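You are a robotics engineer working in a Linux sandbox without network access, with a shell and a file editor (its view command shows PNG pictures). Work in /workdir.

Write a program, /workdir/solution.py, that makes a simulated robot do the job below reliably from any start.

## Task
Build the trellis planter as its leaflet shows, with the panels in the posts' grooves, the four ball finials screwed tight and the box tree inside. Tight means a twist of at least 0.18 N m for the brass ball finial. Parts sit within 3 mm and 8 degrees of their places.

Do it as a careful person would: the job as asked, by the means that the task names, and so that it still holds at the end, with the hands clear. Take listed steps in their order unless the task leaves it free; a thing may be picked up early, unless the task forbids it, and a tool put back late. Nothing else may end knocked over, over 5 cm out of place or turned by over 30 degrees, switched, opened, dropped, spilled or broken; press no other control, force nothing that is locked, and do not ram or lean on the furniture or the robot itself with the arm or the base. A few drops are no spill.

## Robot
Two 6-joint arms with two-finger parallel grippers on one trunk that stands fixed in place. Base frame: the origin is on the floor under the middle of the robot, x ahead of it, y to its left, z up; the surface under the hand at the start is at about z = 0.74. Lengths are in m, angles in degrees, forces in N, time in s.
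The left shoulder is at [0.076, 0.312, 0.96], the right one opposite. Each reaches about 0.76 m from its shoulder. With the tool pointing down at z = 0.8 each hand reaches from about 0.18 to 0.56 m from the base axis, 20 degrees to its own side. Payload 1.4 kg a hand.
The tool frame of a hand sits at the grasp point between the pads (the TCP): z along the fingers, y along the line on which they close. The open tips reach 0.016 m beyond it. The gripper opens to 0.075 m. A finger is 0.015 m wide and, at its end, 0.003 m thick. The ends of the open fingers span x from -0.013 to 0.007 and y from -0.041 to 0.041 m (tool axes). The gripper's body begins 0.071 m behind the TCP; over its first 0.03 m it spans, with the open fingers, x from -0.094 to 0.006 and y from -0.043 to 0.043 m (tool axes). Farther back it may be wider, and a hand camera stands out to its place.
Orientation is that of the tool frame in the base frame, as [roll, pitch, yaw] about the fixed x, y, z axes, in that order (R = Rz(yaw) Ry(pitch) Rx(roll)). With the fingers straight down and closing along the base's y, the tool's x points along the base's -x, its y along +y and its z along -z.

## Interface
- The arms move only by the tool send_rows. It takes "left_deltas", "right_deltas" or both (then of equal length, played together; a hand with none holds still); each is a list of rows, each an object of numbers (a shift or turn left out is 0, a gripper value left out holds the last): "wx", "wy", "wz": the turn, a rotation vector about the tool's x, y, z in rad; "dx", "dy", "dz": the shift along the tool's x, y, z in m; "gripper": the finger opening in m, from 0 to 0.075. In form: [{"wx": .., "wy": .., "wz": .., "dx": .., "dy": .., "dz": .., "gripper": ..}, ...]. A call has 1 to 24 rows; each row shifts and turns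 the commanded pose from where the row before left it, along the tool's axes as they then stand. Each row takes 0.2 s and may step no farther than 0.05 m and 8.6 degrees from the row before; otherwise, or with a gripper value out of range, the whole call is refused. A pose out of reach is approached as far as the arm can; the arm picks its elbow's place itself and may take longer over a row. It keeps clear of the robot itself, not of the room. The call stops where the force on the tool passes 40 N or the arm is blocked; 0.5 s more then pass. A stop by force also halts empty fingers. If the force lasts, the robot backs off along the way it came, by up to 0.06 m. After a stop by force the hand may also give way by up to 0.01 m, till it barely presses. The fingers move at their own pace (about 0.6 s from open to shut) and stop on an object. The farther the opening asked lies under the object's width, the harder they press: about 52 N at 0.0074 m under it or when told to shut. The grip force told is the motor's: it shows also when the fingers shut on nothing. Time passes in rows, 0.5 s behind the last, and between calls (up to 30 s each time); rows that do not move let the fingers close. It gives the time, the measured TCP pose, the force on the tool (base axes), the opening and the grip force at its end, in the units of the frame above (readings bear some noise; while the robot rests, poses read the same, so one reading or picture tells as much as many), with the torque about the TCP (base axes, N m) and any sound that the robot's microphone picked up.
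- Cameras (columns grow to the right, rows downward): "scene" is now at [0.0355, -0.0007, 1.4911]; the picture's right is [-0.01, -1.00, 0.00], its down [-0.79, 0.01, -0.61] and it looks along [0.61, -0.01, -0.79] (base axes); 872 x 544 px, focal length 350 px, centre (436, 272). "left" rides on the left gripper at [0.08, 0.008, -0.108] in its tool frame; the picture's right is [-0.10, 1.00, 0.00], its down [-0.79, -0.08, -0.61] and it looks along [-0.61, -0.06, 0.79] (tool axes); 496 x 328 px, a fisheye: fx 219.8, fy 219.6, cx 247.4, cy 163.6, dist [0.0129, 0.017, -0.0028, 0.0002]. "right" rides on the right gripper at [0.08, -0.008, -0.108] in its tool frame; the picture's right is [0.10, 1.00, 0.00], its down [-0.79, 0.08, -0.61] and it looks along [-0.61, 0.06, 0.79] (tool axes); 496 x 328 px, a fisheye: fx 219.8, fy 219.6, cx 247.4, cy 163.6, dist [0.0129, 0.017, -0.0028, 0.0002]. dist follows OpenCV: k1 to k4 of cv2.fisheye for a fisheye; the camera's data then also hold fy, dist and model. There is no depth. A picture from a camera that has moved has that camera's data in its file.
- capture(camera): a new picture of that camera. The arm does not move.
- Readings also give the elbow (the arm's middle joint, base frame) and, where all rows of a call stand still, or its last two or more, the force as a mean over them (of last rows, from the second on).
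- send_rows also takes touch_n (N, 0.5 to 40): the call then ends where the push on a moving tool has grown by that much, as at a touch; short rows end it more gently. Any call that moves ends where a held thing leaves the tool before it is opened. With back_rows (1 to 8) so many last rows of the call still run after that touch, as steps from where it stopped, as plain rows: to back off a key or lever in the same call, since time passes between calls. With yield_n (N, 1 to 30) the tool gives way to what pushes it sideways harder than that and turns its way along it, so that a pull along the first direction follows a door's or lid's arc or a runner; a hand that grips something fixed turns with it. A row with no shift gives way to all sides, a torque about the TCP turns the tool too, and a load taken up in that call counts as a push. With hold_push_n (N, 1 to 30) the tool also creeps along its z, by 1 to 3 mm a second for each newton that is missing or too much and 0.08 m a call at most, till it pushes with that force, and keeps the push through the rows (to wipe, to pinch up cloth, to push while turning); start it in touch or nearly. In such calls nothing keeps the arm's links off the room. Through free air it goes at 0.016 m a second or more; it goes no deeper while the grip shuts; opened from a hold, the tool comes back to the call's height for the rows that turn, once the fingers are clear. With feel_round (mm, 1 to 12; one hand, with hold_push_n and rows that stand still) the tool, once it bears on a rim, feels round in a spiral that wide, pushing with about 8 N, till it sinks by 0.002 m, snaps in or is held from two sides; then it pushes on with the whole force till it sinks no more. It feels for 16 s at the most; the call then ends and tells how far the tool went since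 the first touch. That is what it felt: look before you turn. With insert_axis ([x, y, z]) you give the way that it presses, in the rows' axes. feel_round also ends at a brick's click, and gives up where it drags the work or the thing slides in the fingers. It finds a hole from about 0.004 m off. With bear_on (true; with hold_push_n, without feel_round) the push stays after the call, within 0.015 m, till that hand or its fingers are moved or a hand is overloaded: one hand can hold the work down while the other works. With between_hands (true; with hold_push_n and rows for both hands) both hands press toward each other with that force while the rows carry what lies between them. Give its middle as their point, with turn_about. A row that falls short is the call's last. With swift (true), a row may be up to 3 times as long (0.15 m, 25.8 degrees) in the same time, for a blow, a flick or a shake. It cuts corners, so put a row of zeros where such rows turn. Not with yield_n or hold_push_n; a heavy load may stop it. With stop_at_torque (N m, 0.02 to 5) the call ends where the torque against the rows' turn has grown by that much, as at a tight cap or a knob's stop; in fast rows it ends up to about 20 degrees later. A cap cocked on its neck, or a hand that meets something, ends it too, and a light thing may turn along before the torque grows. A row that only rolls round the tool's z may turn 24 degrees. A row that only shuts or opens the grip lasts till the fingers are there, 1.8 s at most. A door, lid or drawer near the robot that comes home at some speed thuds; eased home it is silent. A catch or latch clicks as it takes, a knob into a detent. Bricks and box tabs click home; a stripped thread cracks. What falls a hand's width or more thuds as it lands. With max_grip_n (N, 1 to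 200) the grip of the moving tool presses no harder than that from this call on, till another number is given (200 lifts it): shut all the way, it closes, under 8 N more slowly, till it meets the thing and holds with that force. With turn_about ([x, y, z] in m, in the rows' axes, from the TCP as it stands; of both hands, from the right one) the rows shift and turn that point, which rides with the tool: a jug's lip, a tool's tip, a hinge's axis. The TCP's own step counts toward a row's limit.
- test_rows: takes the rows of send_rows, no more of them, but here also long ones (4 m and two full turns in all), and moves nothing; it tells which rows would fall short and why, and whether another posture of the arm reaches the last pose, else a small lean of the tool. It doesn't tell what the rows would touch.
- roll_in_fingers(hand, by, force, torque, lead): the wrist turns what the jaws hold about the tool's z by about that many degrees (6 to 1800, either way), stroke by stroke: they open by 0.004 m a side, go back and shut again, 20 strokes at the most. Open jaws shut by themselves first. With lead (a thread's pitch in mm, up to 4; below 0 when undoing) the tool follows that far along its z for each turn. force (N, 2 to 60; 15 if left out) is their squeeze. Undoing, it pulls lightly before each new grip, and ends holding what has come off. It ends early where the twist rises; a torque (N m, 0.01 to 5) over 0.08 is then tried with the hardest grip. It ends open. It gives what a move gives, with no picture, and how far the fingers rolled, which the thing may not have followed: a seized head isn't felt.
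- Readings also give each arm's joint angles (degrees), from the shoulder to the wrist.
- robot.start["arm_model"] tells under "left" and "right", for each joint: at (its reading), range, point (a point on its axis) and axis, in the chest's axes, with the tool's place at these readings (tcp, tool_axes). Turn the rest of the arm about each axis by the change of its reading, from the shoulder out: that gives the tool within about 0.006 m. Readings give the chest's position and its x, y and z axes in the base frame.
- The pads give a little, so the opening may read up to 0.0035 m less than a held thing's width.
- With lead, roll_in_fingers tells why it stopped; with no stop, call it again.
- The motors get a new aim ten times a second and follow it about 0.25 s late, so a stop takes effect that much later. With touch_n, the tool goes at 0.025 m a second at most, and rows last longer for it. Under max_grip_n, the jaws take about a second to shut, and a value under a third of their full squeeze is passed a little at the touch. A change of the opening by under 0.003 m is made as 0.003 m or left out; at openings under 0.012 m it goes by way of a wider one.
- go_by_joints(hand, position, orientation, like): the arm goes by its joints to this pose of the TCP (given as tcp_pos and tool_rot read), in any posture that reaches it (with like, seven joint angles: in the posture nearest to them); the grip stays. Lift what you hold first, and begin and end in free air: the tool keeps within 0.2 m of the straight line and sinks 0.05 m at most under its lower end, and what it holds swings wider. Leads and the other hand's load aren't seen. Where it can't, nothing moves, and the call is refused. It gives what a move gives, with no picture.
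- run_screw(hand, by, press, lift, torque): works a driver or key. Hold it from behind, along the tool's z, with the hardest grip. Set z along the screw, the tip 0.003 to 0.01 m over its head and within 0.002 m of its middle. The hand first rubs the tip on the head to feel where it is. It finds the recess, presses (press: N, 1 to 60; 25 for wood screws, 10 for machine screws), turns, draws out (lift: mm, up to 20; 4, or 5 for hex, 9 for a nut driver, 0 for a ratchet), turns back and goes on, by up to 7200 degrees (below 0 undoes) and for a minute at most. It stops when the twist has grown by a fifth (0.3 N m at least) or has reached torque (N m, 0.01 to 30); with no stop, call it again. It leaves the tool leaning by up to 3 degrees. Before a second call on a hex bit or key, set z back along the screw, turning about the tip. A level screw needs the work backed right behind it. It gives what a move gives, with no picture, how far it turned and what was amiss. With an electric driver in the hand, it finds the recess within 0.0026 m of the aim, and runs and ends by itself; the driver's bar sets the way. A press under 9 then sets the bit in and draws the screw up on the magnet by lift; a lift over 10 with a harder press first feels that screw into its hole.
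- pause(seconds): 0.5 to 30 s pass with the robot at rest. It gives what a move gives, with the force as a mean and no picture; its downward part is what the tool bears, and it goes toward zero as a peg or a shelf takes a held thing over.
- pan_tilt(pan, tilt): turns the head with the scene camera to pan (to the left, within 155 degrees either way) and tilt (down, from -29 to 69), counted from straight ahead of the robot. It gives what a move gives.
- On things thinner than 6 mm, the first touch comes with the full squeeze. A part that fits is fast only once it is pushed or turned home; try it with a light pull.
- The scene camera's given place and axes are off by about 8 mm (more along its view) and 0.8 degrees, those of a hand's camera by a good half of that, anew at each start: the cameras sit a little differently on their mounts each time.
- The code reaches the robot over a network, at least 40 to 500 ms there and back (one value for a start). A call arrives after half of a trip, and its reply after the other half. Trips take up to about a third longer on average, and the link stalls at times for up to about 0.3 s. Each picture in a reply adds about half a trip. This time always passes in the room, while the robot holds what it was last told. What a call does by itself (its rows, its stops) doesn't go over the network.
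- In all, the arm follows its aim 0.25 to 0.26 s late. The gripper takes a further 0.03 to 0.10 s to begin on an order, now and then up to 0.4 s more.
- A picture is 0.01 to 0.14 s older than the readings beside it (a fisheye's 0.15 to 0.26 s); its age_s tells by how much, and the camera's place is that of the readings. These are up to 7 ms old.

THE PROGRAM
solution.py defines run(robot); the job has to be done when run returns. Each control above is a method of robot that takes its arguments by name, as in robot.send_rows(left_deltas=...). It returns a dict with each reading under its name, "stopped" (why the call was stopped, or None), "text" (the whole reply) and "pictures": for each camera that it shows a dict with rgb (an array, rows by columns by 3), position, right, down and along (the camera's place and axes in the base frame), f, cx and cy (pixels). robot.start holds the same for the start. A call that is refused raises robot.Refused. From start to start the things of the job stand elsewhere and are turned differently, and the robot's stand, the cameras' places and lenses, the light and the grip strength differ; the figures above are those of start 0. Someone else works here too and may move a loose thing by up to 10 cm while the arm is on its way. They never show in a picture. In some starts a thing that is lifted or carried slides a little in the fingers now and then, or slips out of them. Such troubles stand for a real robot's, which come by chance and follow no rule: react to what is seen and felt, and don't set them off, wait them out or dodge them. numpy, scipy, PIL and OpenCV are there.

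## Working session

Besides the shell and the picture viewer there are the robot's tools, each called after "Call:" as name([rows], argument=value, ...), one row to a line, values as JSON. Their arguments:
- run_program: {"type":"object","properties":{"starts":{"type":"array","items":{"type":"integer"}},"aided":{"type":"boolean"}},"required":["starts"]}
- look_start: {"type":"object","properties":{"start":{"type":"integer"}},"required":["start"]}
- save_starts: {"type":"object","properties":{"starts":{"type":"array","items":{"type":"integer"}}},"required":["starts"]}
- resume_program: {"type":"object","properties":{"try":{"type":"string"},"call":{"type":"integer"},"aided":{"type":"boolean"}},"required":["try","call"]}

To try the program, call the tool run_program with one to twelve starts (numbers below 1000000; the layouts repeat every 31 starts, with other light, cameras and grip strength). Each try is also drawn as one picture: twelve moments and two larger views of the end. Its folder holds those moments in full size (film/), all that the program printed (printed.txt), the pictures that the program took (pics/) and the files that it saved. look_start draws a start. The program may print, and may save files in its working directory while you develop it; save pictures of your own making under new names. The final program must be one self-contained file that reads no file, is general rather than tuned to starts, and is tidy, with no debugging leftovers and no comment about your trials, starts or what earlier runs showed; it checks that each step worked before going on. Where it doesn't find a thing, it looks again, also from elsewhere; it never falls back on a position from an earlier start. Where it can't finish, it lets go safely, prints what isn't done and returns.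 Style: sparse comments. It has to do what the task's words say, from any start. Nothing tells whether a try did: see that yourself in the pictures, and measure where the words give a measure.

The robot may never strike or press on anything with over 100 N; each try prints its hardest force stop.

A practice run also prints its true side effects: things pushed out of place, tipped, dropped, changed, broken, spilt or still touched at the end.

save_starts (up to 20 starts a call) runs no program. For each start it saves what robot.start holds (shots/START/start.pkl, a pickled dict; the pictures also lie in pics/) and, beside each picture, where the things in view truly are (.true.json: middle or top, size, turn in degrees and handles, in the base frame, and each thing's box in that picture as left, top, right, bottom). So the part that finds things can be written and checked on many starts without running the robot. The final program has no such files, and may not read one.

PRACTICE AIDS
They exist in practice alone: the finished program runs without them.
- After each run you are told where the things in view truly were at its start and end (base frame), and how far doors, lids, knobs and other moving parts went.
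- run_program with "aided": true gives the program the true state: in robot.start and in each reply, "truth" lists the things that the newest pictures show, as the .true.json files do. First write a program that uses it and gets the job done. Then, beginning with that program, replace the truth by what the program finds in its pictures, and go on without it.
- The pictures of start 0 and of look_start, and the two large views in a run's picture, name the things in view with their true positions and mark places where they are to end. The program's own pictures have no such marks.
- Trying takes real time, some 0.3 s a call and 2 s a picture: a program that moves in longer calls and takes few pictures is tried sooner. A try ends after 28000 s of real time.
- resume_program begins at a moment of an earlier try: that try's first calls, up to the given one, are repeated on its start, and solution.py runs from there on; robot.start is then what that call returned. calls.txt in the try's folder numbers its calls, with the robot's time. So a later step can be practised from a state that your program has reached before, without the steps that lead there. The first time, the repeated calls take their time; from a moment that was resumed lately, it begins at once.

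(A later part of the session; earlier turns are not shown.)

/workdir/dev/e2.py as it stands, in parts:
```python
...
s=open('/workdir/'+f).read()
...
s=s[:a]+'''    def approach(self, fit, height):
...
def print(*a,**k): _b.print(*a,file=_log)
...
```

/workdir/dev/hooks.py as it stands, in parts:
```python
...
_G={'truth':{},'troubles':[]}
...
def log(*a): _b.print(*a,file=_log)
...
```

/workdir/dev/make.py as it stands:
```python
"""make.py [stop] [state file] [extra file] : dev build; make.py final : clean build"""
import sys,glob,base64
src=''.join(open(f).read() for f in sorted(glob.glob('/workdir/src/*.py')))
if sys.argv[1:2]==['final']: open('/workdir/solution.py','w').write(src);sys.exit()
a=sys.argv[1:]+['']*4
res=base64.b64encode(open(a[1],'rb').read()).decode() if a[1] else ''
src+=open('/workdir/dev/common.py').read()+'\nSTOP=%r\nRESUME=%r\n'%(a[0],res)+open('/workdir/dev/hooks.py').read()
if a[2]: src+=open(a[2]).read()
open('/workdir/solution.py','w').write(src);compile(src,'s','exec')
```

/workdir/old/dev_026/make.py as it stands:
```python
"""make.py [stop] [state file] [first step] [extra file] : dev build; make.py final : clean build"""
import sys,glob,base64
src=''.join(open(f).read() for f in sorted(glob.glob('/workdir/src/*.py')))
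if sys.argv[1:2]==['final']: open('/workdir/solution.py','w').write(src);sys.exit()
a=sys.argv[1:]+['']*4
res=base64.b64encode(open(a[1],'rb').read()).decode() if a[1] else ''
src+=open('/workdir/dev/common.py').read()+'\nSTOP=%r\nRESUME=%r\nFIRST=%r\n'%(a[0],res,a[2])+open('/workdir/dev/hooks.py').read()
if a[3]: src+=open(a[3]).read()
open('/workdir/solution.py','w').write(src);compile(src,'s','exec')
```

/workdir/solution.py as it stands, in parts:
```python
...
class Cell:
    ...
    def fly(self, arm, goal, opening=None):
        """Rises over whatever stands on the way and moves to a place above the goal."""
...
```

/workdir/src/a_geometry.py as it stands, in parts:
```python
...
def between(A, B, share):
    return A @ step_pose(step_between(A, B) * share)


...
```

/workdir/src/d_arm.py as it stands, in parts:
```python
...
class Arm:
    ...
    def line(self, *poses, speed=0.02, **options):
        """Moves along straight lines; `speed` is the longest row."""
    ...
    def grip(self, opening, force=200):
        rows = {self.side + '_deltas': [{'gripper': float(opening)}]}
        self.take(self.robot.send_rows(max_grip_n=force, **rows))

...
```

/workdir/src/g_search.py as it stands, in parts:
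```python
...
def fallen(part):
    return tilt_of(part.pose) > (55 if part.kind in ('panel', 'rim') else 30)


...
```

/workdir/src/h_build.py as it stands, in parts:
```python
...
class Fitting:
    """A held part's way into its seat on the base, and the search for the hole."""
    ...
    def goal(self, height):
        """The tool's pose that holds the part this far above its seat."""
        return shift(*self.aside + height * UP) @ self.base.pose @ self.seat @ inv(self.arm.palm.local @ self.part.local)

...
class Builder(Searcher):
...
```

```bash
cd /workdir && cat src/h_build.py; cat dev/common.py dev/sum.sh dev/show.py dev/dv2.py
```

```text
# ---------------------------------------------------------------- the job

BUILD_SPOT, BUILD_SPREAD = np.array([0.32, 0.025]), np.array([0.005, 0.012])
HAULED = (doubt((2, 1, 2), (1.5, 2.5, 4)), 0.0), (doubt((4, 2, 4), (3, 5, 8)), 0.08)
CLEARANCES = {'post': 2.0 * MM, 'panel': 1.2 * MM, 'rim': 1.3 * MM, 'finial': 1.2 * MM}
STUD_LEAD, TREE_LIFT = 5.5 * MM, RIM_TOP - SLAB_TOP + 0.045
SCREW_TORQUE, LEAST_TURNS = 0.26, 4.5
PATIENCE = 24


def corner(index, height):
    """A pose on one of the base's rods; a post there has its grooves facing its neighbours."""
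    return turn('z', 90 * index) @ shift(-ROD_OFFSET, -ROD_OFFSET, height)


def side_of(index):
    return turn('z', 90 * index) @ shift(0, -ROD_OFFSET, SLAB_TOP)


class Fitting:
    """A held part's way into its seat on the base, and the search for the hole."""

    def __init__(self, arm, base, seat):
        self.arm, self.part, self.base, self.seat = arm, arm.held, base, seat
        self.part.homes[1:] = [Frame(base, seat)]
        self.aside = np.zeros(3)
        self.spots = table_grid((-6 * MM, 6.1 * MM), (-6 * MM, 6.1 * MM), MM / 2) * [1, 1, 0]
        ahead = unit(self.goal(0)[:3, 0] * [1, 1, 0])
        self.odds = (1 + (self.spots @ ahead / (3 * MM)) ** 2 + (self.spots @ np.cross(UP, ahead) / (2 * MM)) ** 2) ** -2

    @property
    def offset(self):
        return self.part.at - (self.base.pose @ self.seat)[:3, 3]

    @property
    def height(self):
        return self.offset[2]

    def goal(self, height):
        """The tool's pose that holds the part this far above its seat."""
        return shift(*self.aside + height * UP) @ self.base.pose @ self.seat @ inv(self.arm.palm.local @ self.part.local)

    def missed(self):
        """Notes that the hole is not where the part stands, and aims at the likeliest place left."""
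        gaps = np.linalg.norm((self.spots - self.offset)[:, :2], axis=1)
        self.odds *= 1 - 0.8 * np.exp(-(gaps / CLEARANCES[self.part.kind]) ** 2)
        self.aside = self.spots[self.odds.argmax()]

    def lower(self, height):
        """Goes down for as long as the part follows. Returns whether it came that low."""
        while self.height > height + 2 * MM:
            before = self.height
            self.arm.line(self.goal(max(before - 25 * MM, height)), free=False, speed=0.01)
            if self.height > before - MM:
                break
        return self.height < height + 8 * MM


class Builder(Searcher):

    def __init__(self, robot):
        super().__init__(robot)
        self.turns, self.tight, self.site, self.shaken = {}, [], None, False

    def loose(self, kind):
        return [thing for thing in self.things if thing.kind == kind and thing.parent is not self.base]

    def prepare(self):
        for arm in self.arms.values():
            self.park(arm)
            self.calibrate(arm)
        self.survey()

    # -------- the base

    def plan_slide(self):
        """A way for the base across the table to where both hands reach all over it."""
        step, grid = 0.01, table_grid((0.22, 0.72), (-0.25, 0.25), 0.01)
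        others = np.vstack([thing.skin for thing in self.things if thing not in self.group(self.base)])
        others = np.unique(others[:, :2].round(2), axis=0)
        room = np.abs(grid[:, None, :2] - others).max(2).min(1) - 86 * MM
        room = np.minimum(room, grid[:, 0] - 70 * MM - self.table_edge)
        toll = 1 + np.maximum(25 - room / MM, 0) ** 2 / 60
        lengths = np.linalg.norm(grid[:, None] - grid, axis=2) / step
        graph = np.where(lengths < 2.3, lengths * (toll + toll[:, None]) / 2, 0)
        start = np.linalg.norm(grid - self.base.at, axis=1).argmin()
        cost, previous = dijkstra(graph, indices=start, return_predecessors=True)
        route = [(cost + toll + (((grid[:, :2] - BUILD_SPOT) / BUILD_SPREAD) ** 2).sum(1)).argmin()]
        while route[0] != start:
            route.insert(0, previous[route[0]])
        return grid[route]

    def askew(self):
        return wrap(yaw_of(self.base.pose), 90)

    def off_site(self, slack=1.0):
        return np.linalg.norm(self.site - self.base.at) > 0.015 * slack or abs(self.askew()) > 10 * slack

    def plan_pull(self, route):
        spots = list(route[::-2][::-1][1:]) + [route[-1]] * 2
        turns = np.minimum(6.0 * np.arange(1, len(spots) + 1), abs(self.askew())) * np.sign(self.askew())
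        legs = [standing(*spot, yaw_of(self.base.pose) - by) for spot, by in zip(spots, turns)]
        way, group, options = unit(spots[:3][-1] - self.base.at), self.group(self.base), []
        for arm, rod, quarter, lean in itertools.product(self.arms.values(), range(4), range(4), (20, 30, 40)):
            hold = corner(rod, 0.075) @ pointing(90 * quarter, lean)
            start = self.base.pose @ hold
            cost = self.strain(arm, [raised(start, 0.06)])
            cost += self.strain(arm, [start], 0.03) if cost < UNFIT else 0
            count = 0
            while cost < UNFIT and count < len(legs) and self.strain(arm, [legs[count] @ hold], 0.03, group) < 22:
                count += 1
            if count >= 2:
                lever = (start[:3, 3] - self.base.at) / ROD_OFFSET
                drift = np.sign(np.cross(lever, way)[2])
                cost += 3 * drift * self.askew() - 8 * lever @ way - 4 * min(count, 6) + lean / 10
                options.append((cost, (arm, hold, legs[:count], drift)))
        return self.cheapest(options)

    def pull(self, arm, hold, legs, drift):
        """Pulls the base by one rod and turns it square, till another rod should take over."""
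        self.reach_for(arm, self.base, hold, 0.04)
        arm.grip(0)
        if arm.gap < 5 * MM:
            raise Trouble('the fingers missed the rod')
        self.attach(arm, self.base, inv(hold))
        lead = np.zeros(6)
        try:
            for leg in legs:
                lead = arm.haul(leg @ hold, lead)
                self.track(arm, self.picture(arm), arm.palm, self.group(self.base), HAULED)
                if drift * self.askew() > 7 or apart(leg, self.base.pose)[0] > 0.05:
                    break
        finally:
            self.let_go(arm, None, levelled(self.base.pose), doubt((5, 5, 0.3), (0.1, 0.1, 3)), 0.04)
            arm.rise(0.06)
        self.look(arm, self.base)

    def slide_base(self):
        for _ in range(10):
            route = self.plan_slide()
            self.site = route[-1]
            if not self.off_site():
                return
            self.pull(*self.plan_pull(route))
        raise Trouble('the base does not come within reach')

    # -------- fitting a held part

    def approach(self, arm, seat, height):
        fit = Fitting(arm, self.base, seat)
        self.fly(arm, fit.goal(height))
        arm.line(fit.goal(height))
        self.look(arm, self.base)
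        return fit

    def leave(self, arm, seat, lift=0.045, spread=SEATED):
        """Lets go, draws the hand back and checks that the part sits where it should."""
        part = arm.held
        try:
            self.let_go(arm, self.base, seat, spread)
            arm.rise(lift)
            seen = agreement([Edges(self.look(arm, self.base), part, self.screens(arm)).measure(1.4)])
            if seen < 0.3 or not in_place(part.local[:3, 3] - seat[:3, 3]):
                raise Trouble(f'the {part.kind} does not sit in its place')
        except Trouble:
            self.mistrust(part)
            raise

    def slide_in(self, arm, seat, entry, release=MM):
        """Lowers a part over rods or into grooves, which it first meets `entry` above its seat."""
        fit = self.approach(arm, seat, entry + 20 * MM)
        for _ in range(12):
            arm.line(fit.goal(entry + 11 * MM))
            self.look(arm, self.base, steady=True)
            arm.line(fit.goal(entry + 4 * MM), fit.goal(entry - 9 * MM), free=False)
            self.look(arm, self.base, steady=True)
            if fit.height < entry - 4 * MM and tilt_of(fit.part.pose) < 4 and fit.lower(release):
                return self.leave(arm, seat)
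            fit.missed()
            arm.rise(entry + 22 * MM - fit.height, free=False)
            self.look(arm, self.base)
        raise Trouble(f'the {fit.part.kind} does not go in')

    def thread_on(self, arm, seat):
        """Dabs a finial on its stud, here and there, till it sinks to the start of the thread."""
        fit = self.approach(arm, seat, STUD_LEAD + 20 * MM)
        for attempt in range(40):
            arm.line(fit.goal(STUD_LEAD + (6 if attempt % 4 else 11) * MM), free=False)
            if attempt % 4 == 0:
                self.look(arm, self.base)
            arm.line(fit.goal(STUD_LEAD + 3 * MM), fit.goal(-4 * MM), free=False)
            if fit.height < STUD_LEAD - MM:
                self.look(arm, self.base)
                if fit.height < STUD_LEAD - 3 * MM:
                    return self.leave(arm, seat, 0.03)
            fit.missed()
        raise Trouble('the finial does not go on')

    def centre_in(self, arm, seat):
        """Lowers the tree through the rim, and sets it down again till it stands in the middle."""
        fit = self.approach(arm, seat, TREE_LIFT - 0.01)
        for height in (110 * MM, 75 * MM, 35 * MM):
            arm.line(fit.goal(height))
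            self.look(arm, self.base)
        for tolerance in np.linspace(1.3, 2.5, 12) * MM:
            for height in (9 * MM, -3 * MM):
                arm.line(fit.goal(height), free=False)
                self.look(arm, self.base)
            aside = fit.offset * [1, 1, 0]
            if fit.height < 3.5 * MM and np.linalg.norm(aside) < tolerance:
                return self.leave(arm, seat, 0.02, doubt((2, 2, 2), (0.2, 0.2, 2)))
            fit.aside = np.clip(fit.aside - 0.4 * aside, -6 * MM, 6 * MM)
        raise Trouble('the tree does not come to the middle')

    # -------- choosing a part, a hand and a hold

    def plan(self, kind, seats, ways):
        """The nearest standing part, and the best of its ways that leaves a fitting seat for each of the rest."""
        taken = [thing.local[:2, 3] for thing in self.group(self.base) if thing.kind == kind]
        seats = [seat for seat in seats if all(np.linalg.norm(seat[:2, 3] - spot) > 0.02 for spot in taken)]
        parts = sorted((part for part in self.loose(kind) if not fallen(part)), key=lambda part: part.at[0])
        table = np.full((len(parts), len(seats)), UNFIT)
        options = [list(ways(part, seats, parts[:k + 1])) for k, part in enumerate(parts)]
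        for row, choices in zip(table, options):
            for cost, index, _ in choices:
                row[index] = min(row[index], cost)
        best, self.focus = linear_sum_assignment(table)[1][0], parts[0]
        return parts[0], self.cheapest((cost, choice) for cost, index, choice in options[0] if index == best)

    def post_ways(self, post, seats, gone):
        for arm, quarter, lean in itertools.product(self.arms.values(), range(4), (10, 15, 20, 25, 30, 35)):
            hold = shift(z=POST_LENGTH - 7 * MM) @ pointing(90 * quarter, lean) @ shift(x=3 * MM)
            cost = self.strain(arm, [raised(post.pose @ hold, h) for h in (0, 0.05)], OPENINGS['post'], gone) + lean / 5
            for index, seat in enumerate(seats) if cost < UNFIT else ():
                place = self.base.pose @ seat @ hold
                total = cost + self.strain(arm, [raised(place, STUD_TOP - SLAB_TOP + 0.02)])
                for release in (0.002, 0.008, 0.014, 0.022) if total < UNFIT else ():
                    yield (total + self.strain(arm, [raised(place, release)], 0.04) + release * 700,
                           index, (arm, hold, seat, release))

    def panel_ways(self, panel, seats, gone):
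        for arm, half, lean, slant in itertools.product(self.arms.values(), range(2), (0, 10, 20), range(0, 25, 4)):
            depth = (19 if slant <= 4 else 12) * MM
            hold = shift(z=PANEL_HEIGHT - depth) @ pointing(180 * half, lean) @ shift(3 * MM, 0, -16 * MM)
            hinge = shift(z=PANEL_HEIGHT - depth / 2)
            outward = np.sign((panel.at - shoulder(arm.side)) @ panel.pose[:3, 1])
            grasp = hinge @ turn('x', outward * slant) @ inv(hinge) @ hold
            cost = self.strain(arm, [raised(panel.pose @ grasp, h) for h in (0, 0.03)], OPENINGS['panel'], gone)
            for (index, seat), flip in itertools.product(enumerate(seats), (0, 180)) if cost < UNFIT else ():
                place = self.base.pose @ seat @ turn('z', flip) @ hold
                total = cost + 2 * slant + lean / 5 + self.strain(arm, [raised(place, POST_LENGTH + 0.02)])
                if total < UNFIT:
                    yield (total + self.strain(arm, [place], 0.024),
                           index, (arm, hold, grasp if slant else None, seat @ turn('z', flip)))

    def rim_ways(self, rim, seats, gone):
        for arm, bar, half, lean in itertools.product(self.arms.values(), range(4), range(2), (0, 10, 20, 30)):
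            hold = turn('z', 90 * bar) @ shift(0, -57.5 * MM, MM) @ pointing(180 * half, lean) @ shift(z=-16 * MM)
            cost = self.strain(arm, [raised(rim.pose @ hold, h) for h in (0, 0.05)], OPENINGS['rim'], [rim, self.rest])
            for quarter in range(4) if cost < UNFIT else ():
                seat = seats[0] @ turn('z', 90 * quarter)
                place = self.base.pose @ seat @ hold
                total = cost + lean / 5 + apart(place, rim.pose @ hold)[1] / 30
                yield total + self.strain(arm, [place, raised(place, 0.05)]), 0, (arm, hold, seat)

    def round_ways(self, holds, lift, part, seats, gone):
        """Ways to take a round part and set it down with the hand pointing about away from its shoulder."""
        for arm, (toll, hold), swing in itertools.product(self.arms.values(), holds, (0, -25, 25, -50, 50, -80, 80)):
            hold = turn('z', bearing(arm.side, part.at) + swing - yaw_of(part.pose)) @ hold
            cost = self.strain(arm, [raised(part.pose @ hold, h) for h in (0, 0.03, 0.06)], OPENINGS[part.kind], gone)
            for (index, seat), aside in itertools.product(enumerate(seats), (0, -30, 30)) if cost < UNFIT else ():
                spot = self.base.pose @ seat
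                seat = seat @ turn('z', bearing(arm.side, spot[:3, 3]) + aside - heading(spot @ hold))
                place = self.base.pose @ seat @ hold
                total = cost + toll + (abs(swing) + abs(aside)) / 10 + self.strain(arm, [raised(place, lift)])
                yield total + self.strain(arm, [place], OPENINGS[part.kind], gone), index, (arm, hold, seat)

    # -------- the leaflet's steps

    def fetch_post(self):
        post, (arm, hold, seat, release) = self.plan('post', [corner(i, SLAB_TOP) for i in range(4)], self.post_ways)
        self.take(arm, post, hold, partial(self.slide_in, arm, seat, STUD_TOP - SLAB_TOP, release))

    def fetch_panel(self):
        panel, (arm, hold, grasp, seat) = self.plan('panel', [side_of(i) for i in range(4)], self.panel_ways)
        self.take(arm, panel, hold, partial(self.slide_in, arm, seat, POST_LENGTH), grasp)

    def fetch_rim(self):
        rim, (arm, hold, seat) = self.plan('rim', [shift(z=POST_TOP)], self.rim_ways)
        self.take(arm, rim, hold, partial(self.slide_in, arm, seat, STUD_TOP - POST_TOP))

    def fetch_finial(self):
        holds = [(lean / 5, shift(z=BALL_HEIGHT) @ pointing(0, lean) @ shift(3 * MM, 0, -6 * MM)) for lean in (0, 15, 30, 40)]
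        seats = [corner(i, STUD_TOP - STUD_LEAD) for i in range(4)]
        finial, (arm, hold, seat) = self.plan('finial', seats, partial(self.round_ways, holds, 0.03))
        self.turns[finial] = 0.0
        self.take(arm, finial, hold, partial(self.thread_on, arm, seat))

    def fetch_tree(self):
        holds = [(abs(lean - 40) / 5, shift(z=CROWN_HEIGHT) @ pointing(0, lean) @ shift(x=6 * MM)) for lean in range(20, 70, 10)]
        tree, (arm, hold, seat) = self.plan('tree', [shift(z=SLAB_TOP)], partial(self.round_ways, holds, TREE_LIFT))
        self.take(arm, tree, hold, partial(self.centre_in, arm, seat))

    def tighten(self):
        """Turns a finial down till it has met the torque twice."""
        finial = min((finial for finial in self.finials if finial not in self.tight), key=lambda finial: finial.at[1])
        self.focus, options = finial, []
        for arm, lean in itertools.product(self.arms.values(), (0, 3, 6)):
            yaw = bearing(arm.side, finial.at) - yaw_of(finial.pose)
            hold = shift(z=BALL_HEIGHT) @ pointing(yaw, lean) @ shift(z=-5 * MM)
            cost = self.strain(arm, [finial.pose @ turn('z', by) @ hold for by in (-20, 0, 20)]) + lean
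            options.append((cost + 100 * np.linalg.norm(shoulder(arm.side) - finial.at), (arm, hold)))
        (arm, hold), stops = self.cheapest(options), 0
        for _ in range(12):
            height = max(STUD_TOP - STUD_LEAD - self.turns[finial] * THREAD_PITCH, RIM_TOP)
            finial.local = levelled(finial.local, height)
            finial.homes = [Frame(self.base, finial.local)]
            self.estimate.forget(finial, doubt((0.3, 0.3, 0.5), 0))
            if apart(arm.pose, finial.pose @ hold)[0] > 0.06:
                self.clear_way(arm)
                self.fly(arm, finial.pose @ hold, OPENINGS['finial'])
            arm.line(raised(finial.pose @ hold, 0.015), opening=OPENINGS['finial'])
            self.look(arm, self.base)
            arm.settle(finial.pose @ hold)
            rolled, tight = arm.roll(1260, SCREW_TORQUE)
            self.turns[finial] += rolled / 360
            stops += tight and self.turns[finial] > LEAST_TURNS
            arm.grip(OPENINGS['finial'])
            if stops == 2:
                self.tight.append(finial)
                return arm.rise(0.03)
        raise Trouble('the finial does not come tight')

    # -------- keeping on

    def mistrust(self, part):
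        """Has a part looked for again."""
        part.homes = part.homes or [Frame(part.parent, part.local)]
        part.parent, part.local, part.sure, part.stray = None, part.pose, False, True

    def free_hands(self):
        """Notes what has been dropped, opens empty fingers and lifts the hands off the work."""
        for arm in self.arms.values():
            part = arm.held
            if arm.has_dropped:
                self.detach(arm, None, levelled(part.pose), np.zeros(6))
                self.mistrust(part)
            arm.tries += 1
            arm.grip(0 if arm.held else np.clip(arm.gap + 0.012, 0.03, FULL_OPENING))
            if self.lowest(arm, arm.pose) < TABLE + 0.2:
                arm.rise(0.035, free=False)

    def regroup(self):
        self.free_hands()
        part, self.focus = self.focus, None
        if part and self.failures >= 2 and all(arm.held is not part for arm in self.arms.values()):
            self.mistrust(part)
        self.survey()
        self.shaken = False

    def next_step(self):
        """What to do now, or None once the planter is finished."""
        if self.shaken:
            return self.regroup
        if not self.base.sure:
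            return self.prepare
        for arm in self.arms.values():
            if arm.held:
                return arm.errand if arm.tries < 3 or arm.held.kind == 'panel' else partial(self.set_down, arm)
        bare = len(self.group(self.base)) == 1
        if self.site is None or self.off_site(1 + self.failures / 3 if bare else 3) and (bare or self.failures % 2 == 0):
            return self.slide_base
        for kind, fetch in (('post', self.fetch_post), ('panel', self.fetch_panel), ('rim', self.fetch_rim),
                            ('finial', self.fetch_finial), ('tree', self.fetch_tree)):
            parts = self.loose(kind)
            unsure, lying = [part for part in parts if not part.sure], [part for part in parts if fallen(part)]
            if kind == 'tree' and len(self.tight) < len(self.finials):
                return self.tighten
            if unsure:
                return partial(self.seek, unsure[0])
            if lying and (self.failures % 2 or len(lying) == len(parts)):
                return partial(self.stand_up, lying[0])
            if parts:
                return fetch
        if any(apart(arm.pose, PARKED[side])[0] > 0.05 for side, arm in self.arms.items()):
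            return self.clear_way

    def build(self):
        """Works till the planter is finished, or till too many steps in a row have brought it no further."""
        best, idle, reason = 0, 0, None
        while step := self.next_step():
            if idle > PATIENCE:
                return self.give_up(reason)
            try:
                step()
            except (Trouble, self.robot.Refused, np.linalg.LinAlgError) as trouble:
                self.shaken, self.failures, reason = True, self.failures + 1, trouble
            done, idle = len(self.group(self.base)) + len(self.tight), idle + 1
            if done > best and not self.shaken:
                best, idle, self.failures, self.focus = done, 0, 0, None

    def give_up(self, reason):
        steps = [self.free_hands] + [partial(self.set_down, arm) for arm in self.arms.values() if arm.held] + [self.clear_way]
        for step in steps:
            with suppress(Trouble, self.robot.Refused, np.linalg.LinAlgError):
                step()
        left = [f'{len(self.loose(kind))} x {kind} to fit' for kind in MASSES if self.loose(kind)]
        left += [f'{len(self.finials) - len(self.tight)} x finial to tighten'] * (len(self.tight) < len(self.finials))
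        print(f'Stopped because {reason}. Not done:', ', '.join(left) or 'parking the arms')


def run(robot):
    Builder(robot).build()

# ================= dev only
import pickle, gzip, io, base64, time as _time
def _shapes():
    return {id(s):k for k,s in SHAPES.items()}
class _P(pickle.Pickler):
    def persistent_id(self,o):
        if isinstance(o,type) and globals().get(o.__name__) is o and o.__name__[0]!='_' and o.__name__ not in('Rotation','ConvexHull'): return ('c',o.__name__)
        if type(o).__name__=='_Rec': return ('r','')
        if type(o).__name__=='Shape' and id(o) in _shapes(): return ('s',_shapes()[id(o)])
class _U(pickle.Unpickler):
    robot=None
    def persistent_load(self,p):
        return globals()[p[1]] if p[0]=='c' else SHAPES[p[1]] if p[0]=='s' else self.robot
def dumps(o):
    b=io.BytesIO();_P(b,4).dump(o);return gzip.compress(b.getvalue(),1)
def loads(b,robot=None):
    u=_U(io.BytesIO(gzip.decompress(b)));u.robot=robot;return u.load()
def overlay(view,bodies,screens,s=2):
    im=cv2.resize((255*(np.clip(view.rgb,0,255)/255)**.75).astype(np.uint8)[...,::-1],None,fx=s,fy=s,interpolation=cv2.INTER_CUBIC)
    for b in bodies:
        e=Edges(view,b,screens).measure(1.4)
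        if not len(e.uv): continue
        for p,k in zip(e.uv,(np.abs(e.misses())<1)&(e.strength>.3)):
            cv2.circle(im,tuple(np.int32((p+.5)*s*16-8).tolist()),10 if s<3 else 16,(255,255,0) if k else (255,0,255),-1,cv2.LINE_AA,4)
    return im
def brief(T):
    r=Rotation.from_matrix(T[:3,:3]).as_euler('xyz',degrees=True)
    return '[%.1f %.1f %.1f | %.1f %.1f %.1f]'%(*(T[:3,3]*1000),*r)
#!/bin/bash
# sum.sh run-dir from to
f=$1/log.txt; [ -f $f ] || f=$1/printed.txt
sed -n "/== $2/,/== ${3:-zzz}/p" $f | grep -E '^(==|way|hover|seen|felt|down|seated|rolled|TROUBLE|   !!)' | sed -E 's/; the commanded pose.*measured one//; s/\x27(left|right)_[^\x27]*\x27//g' | cut -c1-${W:-150}
"""show.py run k1 k2 ... [-s scale] [-b x0,y0,x1,y1] [-c cols] [-r refit] [-n no overlay]"""
from dv2 import *
import argparse
globals().update(load('abcdefgh'))
def get(run,k,which='after'):
    d=pickle.load(open(glob.glob(f'/workdir/runs/{run}*')[0]+'/look%03d.pkl'%k,'rb'))
    job,cam,bodies,screens=loads(d[which])
    pic=dict(rgb=cv2.imdecode(d['png'],1),f=d['focal'][0],fy=d['focal'][1],cx=d['centre'][0]+.5,cy=d['centre'][1]+.5,dist=d['dist'])
    return job,View(pic,cam),bodies,screens,d
if __name__=='__main__':
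    p=argparse.ArgumentParser();p.add_argument('run');p.add_argument('k',nargs='+',type=int);p.add_argument('-s',type=float,default=1.5);p.add_argument('-b');p.add_argument('-c',type=int,default=2);p.add_argument('-r',action='store_true');p.add_argument('-n',action='store_true');p.add_argument('-p',action='store_true')
    a=p.parse_args();ims=[]
    for k in a.k:
        job,v,bodies,screens,d=get(a.run,k,'after')
        if a.r: print(k,job.estimate.find(v,bodies,screens),d['a'])
        im=overlay(v,[] if a.n else bodies,screens,a.s)
        if a.b:
            b=[int(float(x)*a.s) for x in a.b.split(',')];im=im[b[1]:b[3],b[0]:b[2]].copy()
        cv2.putText(im,'%d %.2f'%(k,d['a']),(4,16),0,.55,(0,255,255),1,cv2.LINE_AA);ims.append(im)
    mosaic(ims,min(a.c,len(ims)),'/workdir/v/a.png')
import glob,pickle,json,sys,os,gzip,io
import cv2,numpy as np
def load(names,dev=True):
    g={'__name__':'sol'}
    for f in sorted(glob.glob('/workdir/src/*.py')):
        if os.path.basename(f)[0] in names: exec(compile(open(f).read(),f,'exec'),g)
    if dev: exec(compile(open('/workdir/dev/common.py').read(),'common','exec'),g)
    g.pop('__name__')
    return g
def mosaic(ims, cols, out=None):
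    h=max(i.shape[0] for i in ims); w=max(i.shape[1] for i in ims)
    rows=(len(ims)+cols-1)//cols
    M=np.zeros((rows*h,cols*w,3),np.uint8)
    for k,i in enumerate(ims):
        M[(k//cols)*h:(k//cols)*h+i.shape[0],(k%cols)*w:(k%cols)*w+i.shape[1]]=i
    if out: cv2.imwrite(out,M)
    return M
def truth(st):
    th={}
    for t in json.load(open(f'/workdir/shots/{st}/pics/000_scene.true.json'))['things']: th.setdefault(t['name'],[]).append(t)
    return th
np.set_printoptions(suppress=True,linewidth=190,precision=2)
```

```bash
cd /workdir && cat > dev/x_drop.py <<'EOF'

def scenario(job):
    h=int(round(job.robot.start['left_tcp_pos'][0]*1e4))+int(round(job.robot.start['right_tcp_pos'][1]*1e4))
    kind=KINDS[h%len(KINDS)];share=(0.0,0.3,0.6,1.0)[h//7%4];log('SCENARIO',kind,share);_b.print(kind,share)
    loose=job.loose;job.loose=lambda k:loose(k) if k==kind else []
    Builder.__getstate__=lambda s:{k:v for k,v in s.__dict__.items() if k!='loose'}
    job.tight=list(job.finials)
    ap=Builder.approach
    def drop(self,arm,seat,height):
        if _G.get('dropped'): raise _Stop
        _G['dropped']=arm.held;_G['t_drop']=_G['last']['time']
        fit=Fitting(arm,self.base,seat);g=fit.goal(height)
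        g=between(arm.pose,g,share);self.fly(arm,g);arm.grip(0.075);arm.grip(0)
        arm.line(arm.pose)
    Builder.approach=drop
    def stop(job,name):
        p=_G.get('dropped')
        return p and (_G['last']['time']-_G['t_drop']>300 or name.startswith('fetch') and p.sure and not fallen(p))
    _G['stop']=stop
    ns=Builder.next_step
    def ns2(job):
        p=_G.get('dropped')
        if p and p.sure and fallen(p) and not job.shaken and not any(a.held for a in job.arms.values()): job.failures|=1
        return ns(job)
    Builder.next_step=ns2
KINDS=['post','finial','post','finial','tree','panel']
EOF
python dev/make.py "" "" dev/x_drop.py
```

```text
(no output)
```

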